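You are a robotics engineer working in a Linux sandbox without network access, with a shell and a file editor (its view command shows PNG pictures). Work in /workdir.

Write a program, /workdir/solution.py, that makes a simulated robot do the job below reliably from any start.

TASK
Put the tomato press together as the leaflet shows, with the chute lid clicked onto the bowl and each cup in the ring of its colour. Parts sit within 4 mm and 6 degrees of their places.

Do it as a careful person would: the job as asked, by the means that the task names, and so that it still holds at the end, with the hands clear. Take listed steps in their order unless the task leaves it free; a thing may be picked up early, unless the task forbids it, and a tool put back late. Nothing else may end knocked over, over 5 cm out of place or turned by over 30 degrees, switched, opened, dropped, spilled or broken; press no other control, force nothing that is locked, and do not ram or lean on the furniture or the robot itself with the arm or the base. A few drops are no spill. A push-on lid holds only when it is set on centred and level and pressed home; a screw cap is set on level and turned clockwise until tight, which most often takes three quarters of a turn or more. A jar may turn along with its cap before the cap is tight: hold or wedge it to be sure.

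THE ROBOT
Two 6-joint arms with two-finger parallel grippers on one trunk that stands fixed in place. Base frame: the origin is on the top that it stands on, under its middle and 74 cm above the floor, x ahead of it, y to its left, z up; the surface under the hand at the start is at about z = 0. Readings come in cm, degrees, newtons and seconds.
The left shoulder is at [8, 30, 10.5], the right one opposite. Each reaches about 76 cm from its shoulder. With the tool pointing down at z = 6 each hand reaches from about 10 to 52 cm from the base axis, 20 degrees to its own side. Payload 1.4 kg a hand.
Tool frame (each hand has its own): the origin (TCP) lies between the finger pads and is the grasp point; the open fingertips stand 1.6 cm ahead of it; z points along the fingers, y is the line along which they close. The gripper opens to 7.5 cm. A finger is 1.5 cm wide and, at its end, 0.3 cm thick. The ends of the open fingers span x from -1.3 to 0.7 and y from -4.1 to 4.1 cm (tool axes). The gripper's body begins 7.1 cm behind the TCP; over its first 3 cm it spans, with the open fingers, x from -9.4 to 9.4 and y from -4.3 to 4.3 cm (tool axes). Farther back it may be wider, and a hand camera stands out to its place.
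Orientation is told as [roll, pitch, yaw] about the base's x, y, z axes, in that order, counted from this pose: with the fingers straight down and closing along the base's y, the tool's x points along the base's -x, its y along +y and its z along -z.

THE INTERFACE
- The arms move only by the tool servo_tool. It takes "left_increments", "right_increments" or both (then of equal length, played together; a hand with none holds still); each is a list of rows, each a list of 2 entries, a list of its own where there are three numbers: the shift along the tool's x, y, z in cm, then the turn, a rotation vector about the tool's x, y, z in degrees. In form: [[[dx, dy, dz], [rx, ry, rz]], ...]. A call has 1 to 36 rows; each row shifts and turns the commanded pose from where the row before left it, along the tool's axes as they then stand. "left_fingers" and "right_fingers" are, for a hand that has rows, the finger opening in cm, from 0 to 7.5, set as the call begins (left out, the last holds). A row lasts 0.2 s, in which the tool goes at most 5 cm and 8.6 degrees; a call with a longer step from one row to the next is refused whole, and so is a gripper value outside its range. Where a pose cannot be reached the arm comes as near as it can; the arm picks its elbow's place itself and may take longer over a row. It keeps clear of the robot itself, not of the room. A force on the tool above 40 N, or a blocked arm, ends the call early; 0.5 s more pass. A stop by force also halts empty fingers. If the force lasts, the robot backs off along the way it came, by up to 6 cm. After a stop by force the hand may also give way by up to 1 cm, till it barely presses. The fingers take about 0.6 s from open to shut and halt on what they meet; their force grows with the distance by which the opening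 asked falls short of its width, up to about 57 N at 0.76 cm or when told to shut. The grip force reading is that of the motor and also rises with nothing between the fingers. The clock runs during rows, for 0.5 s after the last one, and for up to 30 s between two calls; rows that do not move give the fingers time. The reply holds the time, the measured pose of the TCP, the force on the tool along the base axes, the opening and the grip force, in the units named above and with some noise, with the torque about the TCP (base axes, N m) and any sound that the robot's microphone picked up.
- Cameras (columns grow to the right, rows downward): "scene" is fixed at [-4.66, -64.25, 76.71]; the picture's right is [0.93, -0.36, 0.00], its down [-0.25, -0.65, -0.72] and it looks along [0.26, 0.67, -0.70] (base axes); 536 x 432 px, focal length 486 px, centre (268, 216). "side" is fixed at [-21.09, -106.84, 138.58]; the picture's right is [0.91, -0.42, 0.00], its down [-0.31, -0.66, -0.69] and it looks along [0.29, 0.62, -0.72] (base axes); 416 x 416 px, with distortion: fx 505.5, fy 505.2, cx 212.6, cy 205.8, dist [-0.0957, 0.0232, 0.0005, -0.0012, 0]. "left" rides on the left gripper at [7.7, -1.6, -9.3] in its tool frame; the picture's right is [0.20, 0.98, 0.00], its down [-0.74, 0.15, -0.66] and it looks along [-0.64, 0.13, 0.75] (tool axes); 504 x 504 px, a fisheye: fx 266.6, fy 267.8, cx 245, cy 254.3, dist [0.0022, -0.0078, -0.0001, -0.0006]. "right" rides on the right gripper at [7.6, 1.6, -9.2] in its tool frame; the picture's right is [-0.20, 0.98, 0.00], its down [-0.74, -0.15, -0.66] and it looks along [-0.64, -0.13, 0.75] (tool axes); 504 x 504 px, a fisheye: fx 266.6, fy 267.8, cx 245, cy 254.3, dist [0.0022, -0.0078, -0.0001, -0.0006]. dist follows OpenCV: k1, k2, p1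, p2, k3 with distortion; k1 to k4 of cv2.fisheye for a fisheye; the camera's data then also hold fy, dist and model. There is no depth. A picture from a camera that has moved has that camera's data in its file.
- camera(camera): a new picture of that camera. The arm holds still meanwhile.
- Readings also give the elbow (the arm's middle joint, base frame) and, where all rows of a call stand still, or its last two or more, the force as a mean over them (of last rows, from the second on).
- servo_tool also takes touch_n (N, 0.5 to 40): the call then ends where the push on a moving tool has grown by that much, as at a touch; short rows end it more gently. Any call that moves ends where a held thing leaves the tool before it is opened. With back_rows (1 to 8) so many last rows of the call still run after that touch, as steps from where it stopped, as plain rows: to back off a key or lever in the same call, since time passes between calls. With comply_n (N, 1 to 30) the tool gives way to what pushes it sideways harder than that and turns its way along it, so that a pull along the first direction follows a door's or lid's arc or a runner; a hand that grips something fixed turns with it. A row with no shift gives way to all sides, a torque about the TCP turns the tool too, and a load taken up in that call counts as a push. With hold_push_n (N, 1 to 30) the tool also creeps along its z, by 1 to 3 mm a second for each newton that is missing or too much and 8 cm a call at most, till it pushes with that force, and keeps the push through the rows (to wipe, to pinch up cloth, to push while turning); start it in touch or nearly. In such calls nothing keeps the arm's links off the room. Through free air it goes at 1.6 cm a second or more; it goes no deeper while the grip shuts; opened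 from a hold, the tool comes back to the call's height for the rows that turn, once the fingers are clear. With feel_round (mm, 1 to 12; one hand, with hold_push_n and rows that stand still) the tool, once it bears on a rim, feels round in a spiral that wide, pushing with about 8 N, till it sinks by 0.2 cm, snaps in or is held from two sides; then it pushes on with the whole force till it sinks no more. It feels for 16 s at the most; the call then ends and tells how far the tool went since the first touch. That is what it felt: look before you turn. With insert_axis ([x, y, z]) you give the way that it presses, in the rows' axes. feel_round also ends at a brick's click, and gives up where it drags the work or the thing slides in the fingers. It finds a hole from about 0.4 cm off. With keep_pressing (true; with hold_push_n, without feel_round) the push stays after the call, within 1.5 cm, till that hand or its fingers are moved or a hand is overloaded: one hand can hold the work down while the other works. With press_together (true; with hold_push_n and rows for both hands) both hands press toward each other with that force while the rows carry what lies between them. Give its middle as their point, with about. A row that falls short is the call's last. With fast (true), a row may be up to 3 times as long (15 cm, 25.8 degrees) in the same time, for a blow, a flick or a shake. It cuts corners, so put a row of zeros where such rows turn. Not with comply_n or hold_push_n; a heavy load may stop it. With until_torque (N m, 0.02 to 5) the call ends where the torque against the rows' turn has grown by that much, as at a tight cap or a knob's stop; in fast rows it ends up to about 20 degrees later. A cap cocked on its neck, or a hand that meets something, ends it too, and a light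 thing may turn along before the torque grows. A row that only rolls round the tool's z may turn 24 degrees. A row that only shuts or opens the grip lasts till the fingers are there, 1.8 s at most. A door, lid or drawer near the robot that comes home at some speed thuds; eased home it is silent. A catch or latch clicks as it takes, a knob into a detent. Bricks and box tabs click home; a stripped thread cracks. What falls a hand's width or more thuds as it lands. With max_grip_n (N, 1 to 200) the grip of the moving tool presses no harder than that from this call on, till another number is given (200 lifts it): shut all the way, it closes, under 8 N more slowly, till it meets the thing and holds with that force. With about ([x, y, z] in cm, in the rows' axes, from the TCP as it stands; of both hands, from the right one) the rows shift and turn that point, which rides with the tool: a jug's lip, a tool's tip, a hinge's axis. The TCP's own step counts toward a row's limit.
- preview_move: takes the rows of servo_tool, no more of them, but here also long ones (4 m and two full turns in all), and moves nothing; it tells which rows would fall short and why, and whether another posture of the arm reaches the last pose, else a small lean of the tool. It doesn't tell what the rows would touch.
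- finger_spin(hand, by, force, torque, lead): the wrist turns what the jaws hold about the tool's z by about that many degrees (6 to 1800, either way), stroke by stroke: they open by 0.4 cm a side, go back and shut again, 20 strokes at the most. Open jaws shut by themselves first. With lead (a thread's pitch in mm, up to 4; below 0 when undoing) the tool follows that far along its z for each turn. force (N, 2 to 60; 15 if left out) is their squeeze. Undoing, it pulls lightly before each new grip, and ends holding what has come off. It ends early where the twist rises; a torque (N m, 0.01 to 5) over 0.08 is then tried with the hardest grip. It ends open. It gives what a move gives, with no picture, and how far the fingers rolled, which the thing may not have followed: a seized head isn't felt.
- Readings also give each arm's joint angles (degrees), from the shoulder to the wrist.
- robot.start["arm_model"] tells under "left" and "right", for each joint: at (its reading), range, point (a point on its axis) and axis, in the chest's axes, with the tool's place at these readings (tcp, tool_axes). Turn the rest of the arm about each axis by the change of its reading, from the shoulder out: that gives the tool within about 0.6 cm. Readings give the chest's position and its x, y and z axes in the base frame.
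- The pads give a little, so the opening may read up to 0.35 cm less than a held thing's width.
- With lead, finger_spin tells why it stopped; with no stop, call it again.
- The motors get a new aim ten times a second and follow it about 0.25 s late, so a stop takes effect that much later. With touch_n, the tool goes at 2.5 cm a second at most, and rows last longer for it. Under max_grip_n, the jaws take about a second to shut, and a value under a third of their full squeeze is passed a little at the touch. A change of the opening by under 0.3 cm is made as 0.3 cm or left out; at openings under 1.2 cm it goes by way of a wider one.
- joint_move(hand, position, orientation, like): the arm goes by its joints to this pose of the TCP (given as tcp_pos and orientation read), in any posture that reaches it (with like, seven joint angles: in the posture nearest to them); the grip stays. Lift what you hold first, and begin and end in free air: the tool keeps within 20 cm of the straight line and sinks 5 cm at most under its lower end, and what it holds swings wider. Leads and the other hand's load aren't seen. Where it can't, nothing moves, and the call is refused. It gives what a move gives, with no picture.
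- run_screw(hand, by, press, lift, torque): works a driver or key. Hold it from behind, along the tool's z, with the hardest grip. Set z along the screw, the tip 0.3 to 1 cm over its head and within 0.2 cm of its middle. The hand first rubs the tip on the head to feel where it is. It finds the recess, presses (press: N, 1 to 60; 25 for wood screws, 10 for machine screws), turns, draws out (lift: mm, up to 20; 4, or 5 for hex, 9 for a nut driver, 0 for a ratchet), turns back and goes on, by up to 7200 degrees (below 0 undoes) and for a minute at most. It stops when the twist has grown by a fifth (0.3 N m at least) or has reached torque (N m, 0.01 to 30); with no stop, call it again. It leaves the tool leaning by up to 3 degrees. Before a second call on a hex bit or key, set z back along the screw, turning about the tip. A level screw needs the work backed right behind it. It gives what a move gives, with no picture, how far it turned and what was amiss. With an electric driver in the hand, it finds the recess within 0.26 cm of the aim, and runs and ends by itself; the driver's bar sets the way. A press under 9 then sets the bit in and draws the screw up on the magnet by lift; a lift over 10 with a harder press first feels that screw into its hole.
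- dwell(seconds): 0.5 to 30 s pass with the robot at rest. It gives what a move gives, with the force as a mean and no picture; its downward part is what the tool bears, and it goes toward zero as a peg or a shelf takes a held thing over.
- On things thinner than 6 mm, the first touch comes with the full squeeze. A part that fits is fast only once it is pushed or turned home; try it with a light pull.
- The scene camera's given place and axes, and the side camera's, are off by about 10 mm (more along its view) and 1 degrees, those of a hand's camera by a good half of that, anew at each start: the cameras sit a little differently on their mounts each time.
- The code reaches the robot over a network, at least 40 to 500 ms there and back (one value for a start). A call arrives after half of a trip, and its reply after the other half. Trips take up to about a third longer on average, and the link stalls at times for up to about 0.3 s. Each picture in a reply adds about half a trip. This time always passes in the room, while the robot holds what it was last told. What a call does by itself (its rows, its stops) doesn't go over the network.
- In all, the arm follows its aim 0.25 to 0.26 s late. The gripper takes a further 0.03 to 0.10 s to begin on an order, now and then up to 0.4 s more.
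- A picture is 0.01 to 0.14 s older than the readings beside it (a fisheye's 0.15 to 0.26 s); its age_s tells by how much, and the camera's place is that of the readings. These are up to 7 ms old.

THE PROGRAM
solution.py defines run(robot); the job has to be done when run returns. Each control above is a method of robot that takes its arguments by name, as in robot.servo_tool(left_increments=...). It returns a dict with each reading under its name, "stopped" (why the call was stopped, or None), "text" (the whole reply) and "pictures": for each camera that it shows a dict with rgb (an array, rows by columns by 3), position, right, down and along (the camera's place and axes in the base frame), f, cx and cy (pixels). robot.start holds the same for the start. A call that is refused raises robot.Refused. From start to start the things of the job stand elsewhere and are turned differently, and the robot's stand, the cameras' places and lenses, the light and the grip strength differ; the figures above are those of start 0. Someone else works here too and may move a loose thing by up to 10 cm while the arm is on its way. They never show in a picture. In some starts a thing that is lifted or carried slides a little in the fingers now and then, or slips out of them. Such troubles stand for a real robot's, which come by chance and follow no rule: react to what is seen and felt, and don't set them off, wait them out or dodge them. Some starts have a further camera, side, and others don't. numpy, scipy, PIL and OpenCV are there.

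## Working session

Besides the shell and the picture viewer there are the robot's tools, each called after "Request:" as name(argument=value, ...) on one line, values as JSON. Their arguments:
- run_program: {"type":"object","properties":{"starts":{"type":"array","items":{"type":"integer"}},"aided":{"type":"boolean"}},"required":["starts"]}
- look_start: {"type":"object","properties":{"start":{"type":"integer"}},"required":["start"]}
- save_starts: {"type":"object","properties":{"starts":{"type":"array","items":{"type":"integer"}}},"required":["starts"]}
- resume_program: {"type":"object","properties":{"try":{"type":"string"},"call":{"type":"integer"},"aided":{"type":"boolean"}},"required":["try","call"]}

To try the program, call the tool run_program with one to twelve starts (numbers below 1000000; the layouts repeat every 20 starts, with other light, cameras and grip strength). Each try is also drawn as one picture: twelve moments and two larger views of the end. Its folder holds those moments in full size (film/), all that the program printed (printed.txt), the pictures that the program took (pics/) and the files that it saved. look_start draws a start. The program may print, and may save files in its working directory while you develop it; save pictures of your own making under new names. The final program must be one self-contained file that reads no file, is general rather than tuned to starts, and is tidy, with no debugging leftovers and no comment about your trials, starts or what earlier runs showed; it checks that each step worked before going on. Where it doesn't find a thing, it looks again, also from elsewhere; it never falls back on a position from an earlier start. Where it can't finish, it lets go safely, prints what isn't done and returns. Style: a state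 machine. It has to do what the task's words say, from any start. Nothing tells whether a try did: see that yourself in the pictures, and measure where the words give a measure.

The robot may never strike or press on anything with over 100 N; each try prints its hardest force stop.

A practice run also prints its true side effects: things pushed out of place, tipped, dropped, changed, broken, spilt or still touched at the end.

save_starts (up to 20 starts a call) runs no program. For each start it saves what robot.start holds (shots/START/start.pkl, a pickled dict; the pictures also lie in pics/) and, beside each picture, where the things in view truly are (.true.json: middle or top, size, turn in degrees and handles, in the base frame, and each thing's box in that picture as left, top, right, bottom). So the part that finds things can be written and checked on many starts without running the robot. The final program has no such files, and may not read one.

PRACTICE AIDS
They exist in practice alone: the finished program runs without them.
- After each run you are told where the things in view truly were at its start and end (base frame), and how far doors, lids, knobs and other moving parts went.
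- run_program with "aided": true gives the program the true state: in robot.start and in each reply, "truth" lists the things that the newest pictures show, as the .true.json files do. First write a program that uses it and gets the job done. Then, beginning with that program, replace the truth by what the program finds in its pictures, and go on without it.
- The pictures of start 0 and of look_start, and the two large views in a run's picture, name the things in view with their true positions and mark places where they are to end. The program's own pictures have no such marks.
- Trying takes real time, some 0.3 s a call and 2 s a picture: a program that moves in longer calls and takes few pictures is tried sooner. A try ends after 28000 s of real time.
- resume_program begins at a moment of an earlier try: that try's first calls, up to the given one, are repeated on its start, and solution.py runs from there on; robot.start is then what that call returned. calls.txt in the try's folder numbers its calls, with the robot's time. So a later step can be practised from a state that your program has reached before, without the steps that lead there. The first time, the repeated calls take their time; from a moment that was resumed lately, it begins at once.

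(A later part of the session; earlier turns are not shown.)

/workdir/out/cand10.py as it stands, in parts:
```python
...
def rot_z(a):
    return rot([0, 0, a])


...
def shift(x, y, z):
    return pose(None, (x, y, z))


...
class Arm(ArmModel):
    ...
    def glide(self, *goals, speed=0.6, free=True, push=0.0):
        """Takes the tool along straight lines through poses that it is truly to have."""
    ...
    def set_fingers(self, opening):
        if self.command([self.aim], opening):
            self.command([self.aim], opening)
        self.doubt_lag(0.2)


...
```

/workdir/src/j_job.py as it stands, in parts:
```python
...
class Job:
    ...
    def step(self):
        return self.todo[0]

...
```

```bash
cd /workdir && awk '/^choose.*seal/{f=1} f' runs/032_start104/log.txt | cut -c1-190 | head -90
```

```text
choose #79 seal 330s
  plan left tilt 14 drop 0.5 cost 11.7
reach #79 seal 331s
    move#80 l n19 err 0.12 0.02 -0.01 dq 0.4 F [0.2, -1.5, 2.2] w 5.54
  look19#81 l True seal 0.89/112 d0.05 a0.1; bowl 0.82/19 d0.04 a0.2; sieve 0.80/52 d0.11 a0.1; cage 0.63/284 d0.10 a0.0; pusher 0.68/40 d0.11 a0.0
  plan left tilt 14 drop 0.5 cost 11.7
grasp #81 seal 341s
    move#82 l n4 err 0.00 0.01 0.06 dq 0.5 F [0.2, -0.7, 2.3] w 5.54
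  look20#83 l True seal 0.89/109 d0.03 a0.2; base 0.88/104 d0.06 a0.1; sieve 0.88/24 d0.03 a0.1; cage 0.64/279 d0.08 a0.1; pusher 0.77/33 d0.05 a0.1
    move#84 l n3 err -0.07 -0.08 -0.10 dq 0.3 F [0.5, -1.3, 3.3] w 5.54
    move#85 l n4 err -0.10 0.03 0.10 dq 0.6 F [0.7, -1.2, 5.3] w 5.53 push 0.0
    fingers 4.00 -> 3.98 1.0
    move#87 l n5 err -0.01 0.05 -0.07 dq 0.2 F [-0.4, -0.6, -2.9] w 3.98
  look21#88 l True seal 0.79/104 d0.30 a1.7; base 0.91/101 d0.06 a0.1; sieve 0.86/28 d0.07 a0.1; cage 0.64/235 d0.02 a0.0; pusher 0.73/27 d0.05 a0.0
     inhand 0.03 -0.01 -0.04 -0.76 -1.73 -0.67 | off seat -26.87 -4.66 -7.82 tilt 1.6 yaw -67.1
carry #88 seal 364s
    move#89 l n19 err -0.03 0.04 0.04 dq 0.2 F [-2.5, 4.0, -4.7] w 3.98
    move#90 l n3 err -0.04 -0.10 -0.18 dq 0.2 F [-5.6, 2.9, -4.5] w 5.98
DROPPED at row 19 of 24 30.35 13.42 21.35
    move#91 l n2 err 0.12 -0.03 -0.02 dq 0.5 F [-5.6, 2.0, -4.7] w 3.98
  look22#92 l False seal 0.19/102 d0.09 a0.2 MISS; green cup 0.84/37 d0.36 a0.1; red cup 0.67/90 d0.32 a0.2; base 0.80/181 d0.16 a0.4; bowl 0.74/279 d0.02 a0.1
     inhand 0.03 -0.01 -0.04 -0.76 -1.73 -0.67 | off seat 0.06 -0.08 6.98 tilt 0.2 yaw -89.9
  plan left tilt 14 drop 0.3 cost 11.7
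lost #92 seal 383s
!! seal: it left the fingers over its seat
release #92 seal 383s
    fingers 5.24 -> 5.29 0.0
    move#94 l n4 err 0.03 0.06 0.12 dq 0.3 F [-6.6, 2.8, -5.9] w 5.29 push 0.0
check #94 seal 388s
  look23#95 l False seal 0.26/80 d0.18 a0.6 MISS; green cup 0.61/30 d0.09 a0.1; red cup 0.68/84 d0.08 a0.0; base 0.80/172 d0.10 a0.2; bowl 0.74/281 d0.04 a0.2
     off seat 0.00 0.00 0.00 tilt 0.0 yaw -89.9
    move#96 l n4 err 0.08 -0.07 0.55 dq 1.2 F [2.8, -1.7, 1.2] w 5.29
  look24#97 l False seal 0.30/96 d0.45 a1.2 MISS; red cup 0.62/17 d0.16 a0.1; base 0.70/75 d0.08 a0.2; bowl 0.80/225 d0.06 a0.2
     off seat 0.00 0.00 -0.00 tilt 0.0 yaw -89.9
!! seal: it isn't to be seen on its seat
seek #97 seal 398s
    find seal {'fallen': True} False 
    move#98 l n13 err -0.03 0.11 -0.08 dq 0.6 F [3.3, 1.4, 2.8] w 5.29
  look25#99 l None green cup 0.71/75 d0.13 a0.1; red cup 0.76/62 d0.06 a0.1; base 0.74/212 d0.08 a0.1; bowl 0.65/119 d0.06 a0.3; lid 0.71/76 d0.07 a0.1; cage 0.72/205 d0.12 a0.1; pusher 0.73
    find seal {'fallen': True} True 24.13 23.46 0.97 tilt 20
    move#100 l n21 err -0.09 -0.05 -0.04 dq 0.3 F [-0.8, -1.2, 3.0] w 5.29
  look26#101 l True seal 0.83/57 d0.30 a22.2; seal 0.78/109 d0.22 a1.4; green cup 0.78/76 d0.21 a0.5; red cup 0.77/59 d0.14 a0.2; base 0.84/214 d0.11 a0.2; bowl 0.56/54 d0.04 a0.0; cage 0.76
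    find seal {'fallen': True} True 24.07 23.27 0.88 tilt 24
choose #101 seal 436s
!! seal: no grip takes it from where it is to its seat
relay #101 seal 436s
reach #101 seal aside 453s
    move#103 l n48 err -0.07 0.15 -0.11 dq 0.3 F [0.2, 0.5, 2.1] w 2.07
  look27#104 l True seal 0.79/112 d1.50 a36.5; seal 0.86/103 d0.31 a4.9; green cup 0.91/106 d0.19 a0.2; base 0.87/156 d0.07 a0.4; bowl 0.70/22 d0.09 a0.3; sieve 0.82/87 d0.19 a0.1; cage 0.67
  plan left tilt 19 drop 0.5 cost 12.9
grasp #104 seal aside 492s
    move#105 l n4 err -0.10 0.01 0.07 dq 0.3 F [0.9, 2.2, 1.8] w 2.07
  look28#106 l True seal 0.84/98 d0.04 a0.5; green cup 0.91/89 d0.12 a0.1; base 0.88/133 d0.05 a0.1; sieve 0.80/82 d0.07 a0.1; cage 0.65/97 d0.03 a0.1; pusher 0.78/129 d0.03 a0.1
    move#107 l n3 err -0.01 -0.01 -0.10 dq 0.3 F [0.1, 2.0, 2.7] w 2.07
    move#108 l n4 err -0.02 0.02 0.06 dq 0.2 F [-0.6, 0.6, 2.3] w 2.07 push 0.0
    fingers 0.00 -> 0.78 54.0
    move#110 l n5 err -0.14 0.03 0.13 dq 0.7 F [0.9, -0.2, -3.4] w 0.78
  look29#111 l True seal 0.79/85 d0.11 a2.3; green cup 0.93/90 d0.08 a0.0; base 0.89/132 d0.09 a0.1; sieve 0.79/88 d0.00 a0.0; cage 0.70/139 d0.04 a0.0; pusher 0.78/129 d0.03 a0.1
     inhand -0.06 -0.06 -0.08 1.14 -2.20 0.04 | off seat 18.12 -15.33 3.29 tilt 13.3 yaw 169.6
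carry #111 seal aside 509s
    move#113 l n45 err 0.27 0.33 0.14 dq 0.4 F [-3.5, -1.4, -0.7] w 0.77
  look30#114 l True seal 0.79/84 d0.08 a0.4; cage 0.71/202 d0.10 a0.3; pusher 0.89/23 d0.05 a0.0
     inhand -0.00 -0.07 -0.11 1.00 -2.55 0.03 | off seat -0.27 0.32 2.61 tilt 0.8 yaw 50.6
  plan left tilt 15 drop 0.3 cost 12.9
enter #114 seal aside 532s
    move#115 l n3 err -0.05 -0.10 -0.03 dq 0.5 F [0.3, -0.3, 2.2] w 0.77
  look31#116 l True seal 0.79/84 d0.02 a0.1; cage 0.66/167 d0.06 a0.1; pusher 0.85/21 d0.02 a0.0
     inhand 0.01 -0.08 -0.11 1.00 -2.63 0.03 | off seat 0.13 -0.03 1.31 tilt 0.4 yaw 50.1
    move#117 l n2 err -0.10 0.15 0.00 dq 0.5 F [-4.7, -2.7, -1.3] w 0.77
    move#118 l n2 err 0.01 -0.05 -0.10 dq 0.4 F [3.0, 1.9, 0.6] w 0.77
lower #118 seal aside 542s
    move#119 l n3 err -0.12 0.10 0.15 dq 0.7 F [-0.3, -0.2, 2.6] w 0.77 push 0
release #119 seal aside 544s
    fingers 2.10 -> 2.07 0.1
    move#121 l n4 err -0.31 -0.10 -0.05 dq 1.0 F [0.0, -0.5, -2.6] w 2.07 push 0.0
check #121 seal aside 546s
  look32#122 l True seal 0.85/104 d0.20 a0.8; cage 0.63/233 d0.10 a0.2; pusher 0.85/37 d0.09 a0.1
choose #122 seal 548s
  plan left tilt 14 drop 0.5 cost 11.6
reach #122 seal 549s
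    move#123 l n22 err -0.05 -0.10 -0.18 dq 0.3 F [4.3, 3.1, 0.7] w 5.58
  look33#124 l True seal 0.89/109 d0.15 a0.1; cage 0.77/448 d0.08 a0.2
  plan left tilt 14 drop 0.5 cost 11.7
grasp #124 seal 558s
    move#125 l n4 err 0.07 0.11 0.03 dq 0.6 F [-0.1, -0.2, 2.9] w 5.58
  look34#126 l True seal 0.89/112 d0.11 a0.1; cage 0.72/379 d0.08 a0.3
    move#127 l n3 err -0.02 0.06 0.00 dq 0.1 F [-0.7, 0.2, 1.6] w 5.58
    move#128 l n4 err -0.10 -0.01 0.08 dq 0.2 F [2.0, 0.8, 3.6] w 5.58 push 0.0
    fingers 4.00 -> 4.0 1.3
    move#130 l n5 err -0.28 -0.13 -0.04 dq 0.7 F [-0.2, -0.1, -2.8] w 4.0
```

```bash
cd /workdir && cat > dev/drop3.py <<'E'
# dev: lets the seal go over the bowl, at some distance from its axis
RNG=np.random.default_rng(int(abs(time.time()*1000))%10**6)
ST['left']=CFG.get('times',1)
_enter=Job.enter
def enter(j):
    if j.step.part=='seal' and not j.step.aside and ST['left']:
        ST['left']-=1; j.setbacks=0; arm=j.arm
        r=RNG.uniform(*CFG.get('near',(1.2,3.2))); a=RNG.uniform(0,360); here=arm.world
        arm.glide(shift(*rot_z(a)[:,0]*r)@here); arm.set_fingers(6.0); log('DROPPED at',round(r,1),round(a)); arm.set_fingers(4.0); arm.glide(here)
    return _enter(j)
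Job.enter=enter
E
echo '{"extra":"/workdir/dev/drop3.py","until":"cage","times":2}' > dev/cfg.json
```

```text
(no output)
```

Request:
run_program(starts=[61,62,63,65])

```text
start 61: the program ran to its end; ended at 296 s after 112 calls; force stops 0; side effects: none; picture: runs/033_start61/film.png
truly, at the start (base frame, cm): tomato press base middle [33.2, 8.8, 7.5], turned -86.0 degrees; green skin cup middle [29.0, -13.0, 3.9], turned -136.0 degrees; red sauce cup middle [27.8, -24.3, 3.9], turned -86.0 degrees; press bowl middle [35.0, 46.7, 3.5], turned -83.0 degrees; shaft seal middle [25.7, 26.6, 1.0], turned -17.0 degrees; wiper cage middle [36.2, 29.5, 3.6], turned -164.0 degrees; sieve basket middle [20.0, 46.5, 4.2], turned -83.0 degrees; press auger middle [18.1, -31.3, 3.7], turned 160.0 degrees; feed funnel middle [47.3, -34.6, 2.2], turned -105.0 degrees; tomato pusher middle [21.2, 36.2, 4.4], turned -83.0 degrees; chute lid middle [42.6, -15.8, 4.7], turned -86.0 degrees; white drying tray middle [36.4, -23.7, 0.6], turned -86.0 degrees; green drying tray middle [29.8, 38.8, 0.6], turned -83.0 degrees; press leaflet middle [60.1, 9.8, 13.3], turned -90.0 degrees
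truly, at the end (base frame, cm): tomato press base middle [33.2, 8.8, 7.5], turned -86.0 degrees; green skin cup middle [26.5, 14.1, 4.0], turned -127.0 degrees; red sauce cup middle [27.2, 2.8, 4.0], turned -87.0 degrees; press bowl middle [35.8, 9.0, 13.1], turned -87.0 degrees; shaft seal middle [33.3, 7.2, 12.4], turned 160.0 degrees; wiper cage middle [36.2, 29.5, 3.6], turned -164.0 degrees; sieve basket middle [20.0, 46.5, 4.2], turned -83.0 degrees; press auger middle [18.1, -31.3, 3.7], turned 160.0 degrees; feed funnel middle [47.3, -34.6, 2.2], turned -105.0 degrees; tomato pusher middle [21.3, 36.2, 4.4], turned -83.0 degrees; chute lid middle [42.6, -15.8, 4.7], turned -86.0 degrees; green drying tray middle [29.8, 38.8, 0.6], turned -83.0 degrees; white drying tray middle [36.4, -23.7, 0.6], turned -86.0 degrees; press leaflet middle [60.1, 9.8, 13.3], turned -90.0 degrees
seal: it left the fingers over its seat
seal: it isn't to be seen on its seat
Not put in place: seal, cage, sieve, auger, lid, funnel, pusher.

start 62: the program ran to its end; ended at 385 s after 161 calls; force stops 0; side effects: none; picture: runs/033_start62/film.png
truly, at the start (base frame, cm): tomato press base middle [33.2, -1.2, 7.5], turned -86.0 degrees; green skin cup middle [27.8, -20.4, 3.9], turned 24.0 degrees; red sauce cup middle [25.0, -31.8, 3.9], turned -92.0 degrees; press bowl middle [37.6, 35.9, 3.5], turned -86.0 degrees; shaft seal middle [28.7, 18.8, 1.0], turned 92.0 degrees; wiper cage middle [39.4, 20.4, 3.6], turned -86.0 degrees; sieve basket middle [21.1, 39.3, 4.2], turned -156.0 degrees; press auger middle [27.6, -42.5, 4.1], turned 72.0 degrees; feed funnel middle [42.5, -44.1, 2.2], turned 13.0 degrees; tomato pusher middle [19.9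, 18.9, 4.4], turned -151.0 degrees; chute lid middle [40.6, -25.0, 4.7], turned -92.0 degrees; white drying tray middle [33.5, -32.1, 0.6], turned -92.0 degrees; green drying tray middle [31.9, 28.3, 0.6], turned -86.0 degrees; press leaflet middle [60.1, -0.1, 13.3], turned -90.0 degrees
truly, at the end (base frame, cm): tomato press base middle [33.2, -1.2, 7.5], turned -86.0 degrees; green skin cup middle [26.6, 4.1, 4.0], turned 79.0 degrees; red sauce cup middle [27.2, -7.5, 4.0], turned -103.0 degrees; press bowl middle [35.7, -1.1, 13.1], turned -85.0 degrees; shaft seal middle [36.1, -1.0, 11.1], turned -161.0 degrees; wiper cage middle [39.4, 20.4, 3.6], turned -86.0 degrees; sieve basket middle [21.1, 39.3, 4.2], turned -156.0 degrees; press auger middle [27.6, -42.5, 4.1], turned 72.0 degrees; feed funnel middle [42.5, -44.1, 2.2], turned 13.0 degrees; tomato pusher middle [19.9, 18.9, 4.4], turned -151.0 degrees; chute lid middle [40.6, -25.0, 4.7], turned -92.0 degrees; press leaflet middle [60.1, -0.1, 13.3], turned -90.0 degrees; green drying tray middle [31.9, 28.3, 0.6], turned -86.0 degrees; white drying tray middle [33.5, -32.1, 0.6], turned -92.0 degrees
seal: it left the fingers over its seat
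seal: it isn't to be seen on its seat
seal: no grip takes it from where it is to its seat
seal: as it is held, it can't be set on its seat
seal: it left the fingers over its seat
seal: it isn't to be seen on its seat
seal: it left the fingers over its seat

start 63: the program ran to its end; ended at 350 s after 134 calls; force stops 0; side effects: none; picture: runs/033_start63/film.png
truly, at the start (base frame, cm): tomato press base middle [33.2, 18.8, 7.5], turned -86.0 degrees; green skin cup middle [27.1, -4.9, 3.9], turned -84.0 degrees; red sauce cup middle [27.9, -18.0, 3.9], turned 29.0 degrees; press bowl middle [38.2, 55.5, 3.5], turned -88.0 degrees; shaft seal middle [20.3, 35.6, 1.0], turned -45.0 degrees; wiper cage middle [36.0, 40.2, 3.6], turned -84.0 degrees; sieve basket middle [23.2, 56.6, 4.2], turned -88.0 degrees; press auger middle [11.2, -17.2, 3.7], turned 180.0 degrees; feed funnel middle [44.9, -24.0, 2.2], turned 172.0 degrees; tomato pusher middle [23.5, 46.3, 4.4], turned -88.0 degrees; chute lid middle [42.6, -6.0, 4.7], turned -84.0 degrees; white drying tray middle [36.5, -14.0, 0.6], turned -84.0 degrees; press leaflet middle [59.8, 22.6, 13.3], turned -90.0 degrees; green drying tray middle [32.3, 48.1, 0.6], turned -88.0 degrees
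truly, at the end (base frame, cm): tomato press base middle [33.2, 18.8, 7.5], turned -86.0 degrees; green skin cup middle [26.5, 24.1, 4.0], turned -81.0 degrees; red sauce cup middle [27.3, 12.7, 4.0], turned 31.0 degrees; press bowl middle [35.8, 18.9, 13.1], turned -85.0 degrees; shaft seal middle [36.2, 19.0, 11.1], turned -133.0 degrees; wiper cage middle [36.0, 40.2, 3.6], turned -84.0 degrees; sieve basket middle [23.2, 56.6, 4.2], turned -88.0 degrees; press auger middle [11.2, -17.2, 3.7], turned 180.0 degrees; feed funnel middle [44.9, -24.0, 2.2], turned 172.0 degrees; tomato pusher middle [23.5, 46.3, 4.4], turned -88.0 degrees; chute lid middle [38.2, -13.3, 4.7], turned -83.0 degrees; press leaflet middle [59.8, 22.6, 13.3], turned -90.0 degrees; green drying tray middle [32.3, 48.1, 0.6], turned -88.0 degrees; white drying tray middle [36.5, -14.0, 0.6], turned -84.0 degrees
seal: no grip takes it from where it is to its seat
seal: it doesn't go onto its seat
seal: it left the fingers over its seat

start 65: the program ran to its end; ended at 439 s after 158 calls; force stops 0; side effects: none; picture: runs/033_start65/film.png
truly, at the start (base frame, cm): tomato press base middle [32.3, 14.0, 7.5], turned -86.0 degrees; green skin cup middle [24.0, -11.4, 3.9], turned 67.0 degrees; red sauce cup middle [31.8, -29.9, 3.9], turned -170.0 degrees; press bowl middle [37.6, 50.9, 3.5], turned -86.0 degrees; shaft seal middle [22.1, 34.8, 1.0], turned -175.0 degrees; wiper cage middle [39.4, 35.4, 3.6], turned -86.0 degrees; sieve basket middle [22.6, 51.5, 4.2], turned -86.0 degrees; press auger middle [16.4, -24.1, 3.7], turned 120.0 degrees; feed funnel middle [47.4, -27.6, 2.2], turned -85.0 degrees; tomato pusher middle [23.2, 41.2, 4.4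], turned -86.0 degrees; chute lid middle [41.4, -9.6, 4.7], turned -84.0 degrees; white drying tray middle [35.3, -17.6, 0.6], turned -84.0 degrees; green drying tray middle [31.9, 43.3, 0.6], turned -86.0 degrees; press leaflet middle [60.5, 16.1, 13.3], turned -91.0 degrees
truly, at the end (base frame, cm): tomato press base middle [32.3, 14.0, 7.5], turned -86.0 degrees; green skin cup middle [25.5, 19.2, 4.0], turned 76.0 degrees; red sauce cup middle [26.3, 7.9, 4.0], turned -137.0 degrees; press bowl middle [34.9, 14.1, 13.1], turned -85.0 degrees; shaft seal middle [35.1, 13.5, 13.9], turned 140.0 degrees; wiper cage middle [39.4, 35.4, 3.6], turned -86.0 degrees; sieve basket middle [22.6, 51.5, 4.2], turned -86.0 degrees; press auger middle [16.4, -24.1, 3.7], turned 120.0 degrees; feed funnel middle [47.4, -27.6, 2.2], turned -85.0 degrees; tomato pusher middle [23.2, 41.2, 4.4], turned -86.0 degrees; chute lid middle [41.4, -9.6, 4.7], turned -84.0 degrees; green drying tray middle [31.9, 43.3, 0.6], turned -86.0 degrees; white drying tray middle [35.3, -17.6, 0.6], turned -84.0 degrees; press leaflet middle [60.5, 16.1, 13.3], turned -91.0 degrees
seal: no grip takes it from where it is to its seat
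seal: it left the fingers over its seat
seal: it isn't to be seen on its seat
seal: no grip takes it from where it is to its seat
Not put in place: seal, cage, sieve, auger, lid, funnel, pusher.
```

```bash
cd /workdir && awk '/DROPPED/{f=1} f' runs/033_start61/log.txt | cut -c1-170 | head -60; echo ======; awk '/DROPPED/{f=1} f' runs/033_start65/log.txt | grep -v move# | cut -c1-170 | head -70
```

```text
DROPPED at 1.5 202
    fingers 4.00 -> 3.98 0.0
    move#102 l n4 err -0.07 0.07 -0.02 dq 0.4 F [-6.2, 3.7, -4.2] w 3.98
enter #102 seal 424s
    move#103 l n3 err 0.08 0.06 0.07 dq 0.3 F [4.8, -4.6, 3.2] w 3.98
    move#104 l n6 err -0.05 0.01 -0.06 dq 0.5 F [5.1, -3.9, 2.7] w 3.98
  look23#105 l False seal 0.15/73 d0.14 a0.1 MISS; green cup 0.86/33 d0.16 a0.1; red cup 0.81/71 d0.15 a0.1; base 0.77/167 d0.08 a0.3; bowl 0.75/239 d0.06 a0.1; cage 0.79
     inhand 0.06 0.15 0.02 -1.36 0.40 -0.22 | off seat -0.01 -0.08 2.03 tilt 0.3 yaw -10.0
lost #105 seal 430s
!! seal: it left the fingers over its seat
release #105 seal 430s
    fingers 5.24 -> 5.2 0.0
    move#107 l n4 err 0.02 0.05 -0.00 dq 0.5 F [-5.6, 3.5, -4.1] w 5.2 push 0.0
check #107 seal 434s
  look24#108 l False seal 0.24/34 d0.61 a1.2 MISS; green cup 0.84/34 d0.11 a0.1; red cup 0.80/70 d0.14 a0.1; base 0.79/169 d0.05 a0.2; bowl 0.75/271 d0.03 a0.1; cage 0.80
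     off seat 0.00 0.00 -0.00 tilt 0.0 yaw -10.0
    move#109 l n9 err 0.10 -0.10 0.08 dq 0.3 F [-4.3, 3.2, -2.1] w 5.2
  look25#110 l False seal 0.43/39 d0.65 a0.5 MISS; base 0.70/49 d0.07 a0.1; bowl 0.85/158 d0.06 a0.1
     off seat 0.00 0.00 0.00 tilt 0.0 yaw -10.0
!! seal: it isn't to be seen on its seat
seek #110 seal 443s
    find seal {'fallen': True} True 32.91 8.98 12.49 tilt 130
choose #110 seal 449s
  plan left tilt 14 drop 0.3 cost 15.0
turn_over #110 seal 449s
give_up #110 seal 453s
finish #110  453s
    move#111 l n15 err 0.02 0.16 0.08 dq 0.8 F [0.9, -2.1, 1.9] w 5.2
  look26#112 l None seal 0.85/50 d0.61 a22.7; green cup 0.72/74 d0.14 a0.0; red cup 0.80/61 d0.04 a0.0; base 0.73/212 d0.06 a0.1; bowl 0.67/117 d0.08 a0.3; lid 0.70/74 d0
report #112  465s
!! Not put in place: seal, cage, sieve, auger, lid, funnel, pusher.
end 465s {'servo_tool': 310, 'nservo_tool': 75, 'rows': 716, 'joint_move': 2, 'njoint_move': 2, 'camera': 65, 'ncamera': 35} cpu 76
======
DROPPED at 1.5 265
    fingers 4.00 -> 4.02 0.1
enter #127 seal 491s
  look29#130 l False seal 0.23/61 d0.07 a0.2 MISS; green cup 0.77/59 d0.20 a0.2; red cup 0.63/124 d0.19 a0.3; base 0.69/195 d0.05 a0.2; bowl 0.67/241 d0.02 a0.1; cage 0.6
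     inhand 0.13 -0.06 -0.13 -0.68 -2.45 0.16 | off seat -0.11 -0.26 2.09 tilt 0.2 yaw -110.3
lost #130 seal 497s
!! seal: it left the fingers over its seat
release #130 seal 497s
    fingers 5.24 -> 5.23 0.1
check #132 seal 502s
  look30#133 l False seal 0.29/42 d0.17 a1.0 MISS; green cup 0.64/40 d0.08 a0.1; red cup 0.62/111 d0.16 a0.2; base 0.65/181 d0.04 a0.3; bowl 0.64/272 d0.06 a0.2; cage 0.6
     off seat 0.00 0.00 0.00 tilt 0.0 yaw -110.3
    find base  False 
  look31#135 l False seal 0.35/110 d0.57 a0.9 MISS; red cup 0.65/16 d0.09 a0.1; base 0.49/62 d0.09 a0.2 MISS; bowl 0.76/204 d0.10 a0.3; base 0.50/63 d0.06 a0.1 MISS
     off seat 0.00 0.00 0.00 tilt 0.0 yaw -110.3
!! seal: it isn't to be seen on its seat
seek #135 seal 514s
    find base {'fallen': True} False 
  look32#137 l False base 0.71/225 d0.15 a0.1 MISS; green cup 0.63/80 d0.16 a0.1; red cup 0.67/67 d0.13 a0.1; bowl 0.53/126 d0.07 a0.2; lid 0.66/84 d0.14 a0.1; sieve 0.63
    find base {'fallen': True} False 
  look33#139 l False base 0.69/232 d0.18 a0.0 MISS; green cup 0.64/82 d0.18 a0.2; red cup 0.70/69 d0.12 a0.1; bowl 0.54/130 d0.09 a0.5; lid 0.66/86 d0.10 a0.1; sieve 0.76
    find base {'fallen': True} False 
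  look34#141 l False base 0.69/220 d0.18 a0.2 MISS; green cup 0.67/77 d0.21 a0.2; red cup 0.75/64 d0.03 a0.2; bowl 0.58/114 d0.07 a0.1; funnel 0.65/54 d0.06 a0.0; lid 0.6
    find base {'fallen': True} False 
  look35#143 l False base 0.73/104 d0.17 a0.1 MISS; green cup 0.65/28 d0.14 a0.2; sieve 0.73/125 d0.16 a0.1; cage 0.64/218 d0.03 a0.1; pusher 0.72/74 d0.06 a0.1; green tr
    find base {'fallen': True} False 
  look36#145 l False base 0.74/75 d0.05 a0.1 MISS; bowl 0.88/16 d0.19 a0.2; sieve 0.71/150 d0.11 a0.2; cage 0.71/256 d0.09 a0.1; pusher 0.79/81 d0.05 a0.0; green tray 0.5
    find base {'fallen': True} False 
    find seal  True 36.03 13.50 13.39 tilt 59
  look37#147 l False base 0.73/241 d0.16 a0.2 MISS; green cup 0.62/105 d0.10 a0.4; red cup 0.65/78 d0.05 a0.1; bowl 0.62/228 d0.06 a0.1; funnel 0.65/38 d0.01 a0.1; lid 0.
    find base {'fallen': True} False 
  look38#149 l False base 0.80/254 d0.23 a0.2 MISS; green cup 0.60/99 d0.15 a0.3; red cup 0.67/81 d0.08 a0.1; bowl 0.54/190 d0.09 a0.2; lid 0.60/95 d0.09 a0.1; cage 0.66/
    find base {'fallen': True} False 
  look39#153 r True base 0.70/129 d0.15 a0.2; red cup 0.66/51 d0.06 a0.2; bowl 0.64/80 d0.05 a0.3; funnel 0.60/105 d0.11 a0.1; lid 0.65/109 d0.02 a0.1; white tray 0.70/23
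    find base {'fallen': True} False 
  look40#156 l True seal 0.71/90 d0.19 a0.2; green cup 0.62/101 d0.18 a0.3; red cup 0.56/51 d0.09 a0.1; base 0.78/135 d0.11 a0.3; bowl 0.60/252 d0.05 a0.1
    find seal {'fallen': True} True 36.11 13.65 13.38 tilt 59
choose #156 seal 652s
!! seal: no grip takes it from where it is to its seat
relay #156 seal 653s
give_up #156 seal 666s
finish #156  666s
  look41#158 l None seal 0.74/85 d0.78 a1.6; green cup 0.65/80 d0.15 a0.2; red cup 0.66/68 d0.09 a0.1; base 0.71/228 d0.06 a0.1; bowl 0.53/130 d0.06 a0.2; lid 0.65/84 d0.
report #158  689s
!! Not put in place: seal, cage, sieve, auger, lid, funnel, pusher.
end 689s {'servo_tool': 429, 'nservo_tool': 103, 'rows': 1018, 'joint_move': 2, 'njoint_move': 2, 'camera': 83, 'ncamera': 53} cpu 166
```

```bash
cd /workdir && python dev/lk.py 033_start61 24 25 26 -c 3 -s 600 && cp out/a.png out/b.png && python dev/lk.py 033_start65 30 31 32 37 38 40 -c 3 -s 600; cat dev/lk.py
```

```text
import sys,cv2,numpy as np,glob
# lk.py run n1 n2 ... [-b x0 y0 x1 y1] [-s size] [-c cols]
a=sys.argv[1:]; box=(130,60,880,690); size=520; cols=3
def opt(k,n):
    if k in a: i=a.index(k); v=list(map(int,a[i+1:i+1+n])); del a[i:i+1+n]; return v
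box=opt('-b',4) or box; size=(opt('-s',1) or [size])[0]; cols=(opt('-c',1) or [cols])[0]
d=sorted(glob.glob(f'/workdir/runs/{a[0]}*'))[0]; ims=[]
for n in a[1:]:
    im=cv2.imread(f'{d}/look{int(n):03d}.jpg'); t=im[:34,:330].copy(); im=im[box[1]:box[3],box[0]:box[2]]
    im=cv2.resize(im,(size,int(size*im.shape[0]/im.shape[1])),interpolation=cv2.INTER_AREA)[::-1,::-1].copy(); t=cv2.resize(t,None,fx=.6,fy=.6); im[:t.shape[0],:t.shape[1]]=t; ims.append(im)
cols=min(cols,len(ims))
while len(ims)%cols: ims.append(ims[0]*0)
cv2.imwrite('/workdir/out/a.png',np.vstack([np.hstack(ims[i:i+cols]) for i in range(0,len(ims),cols)]))
```

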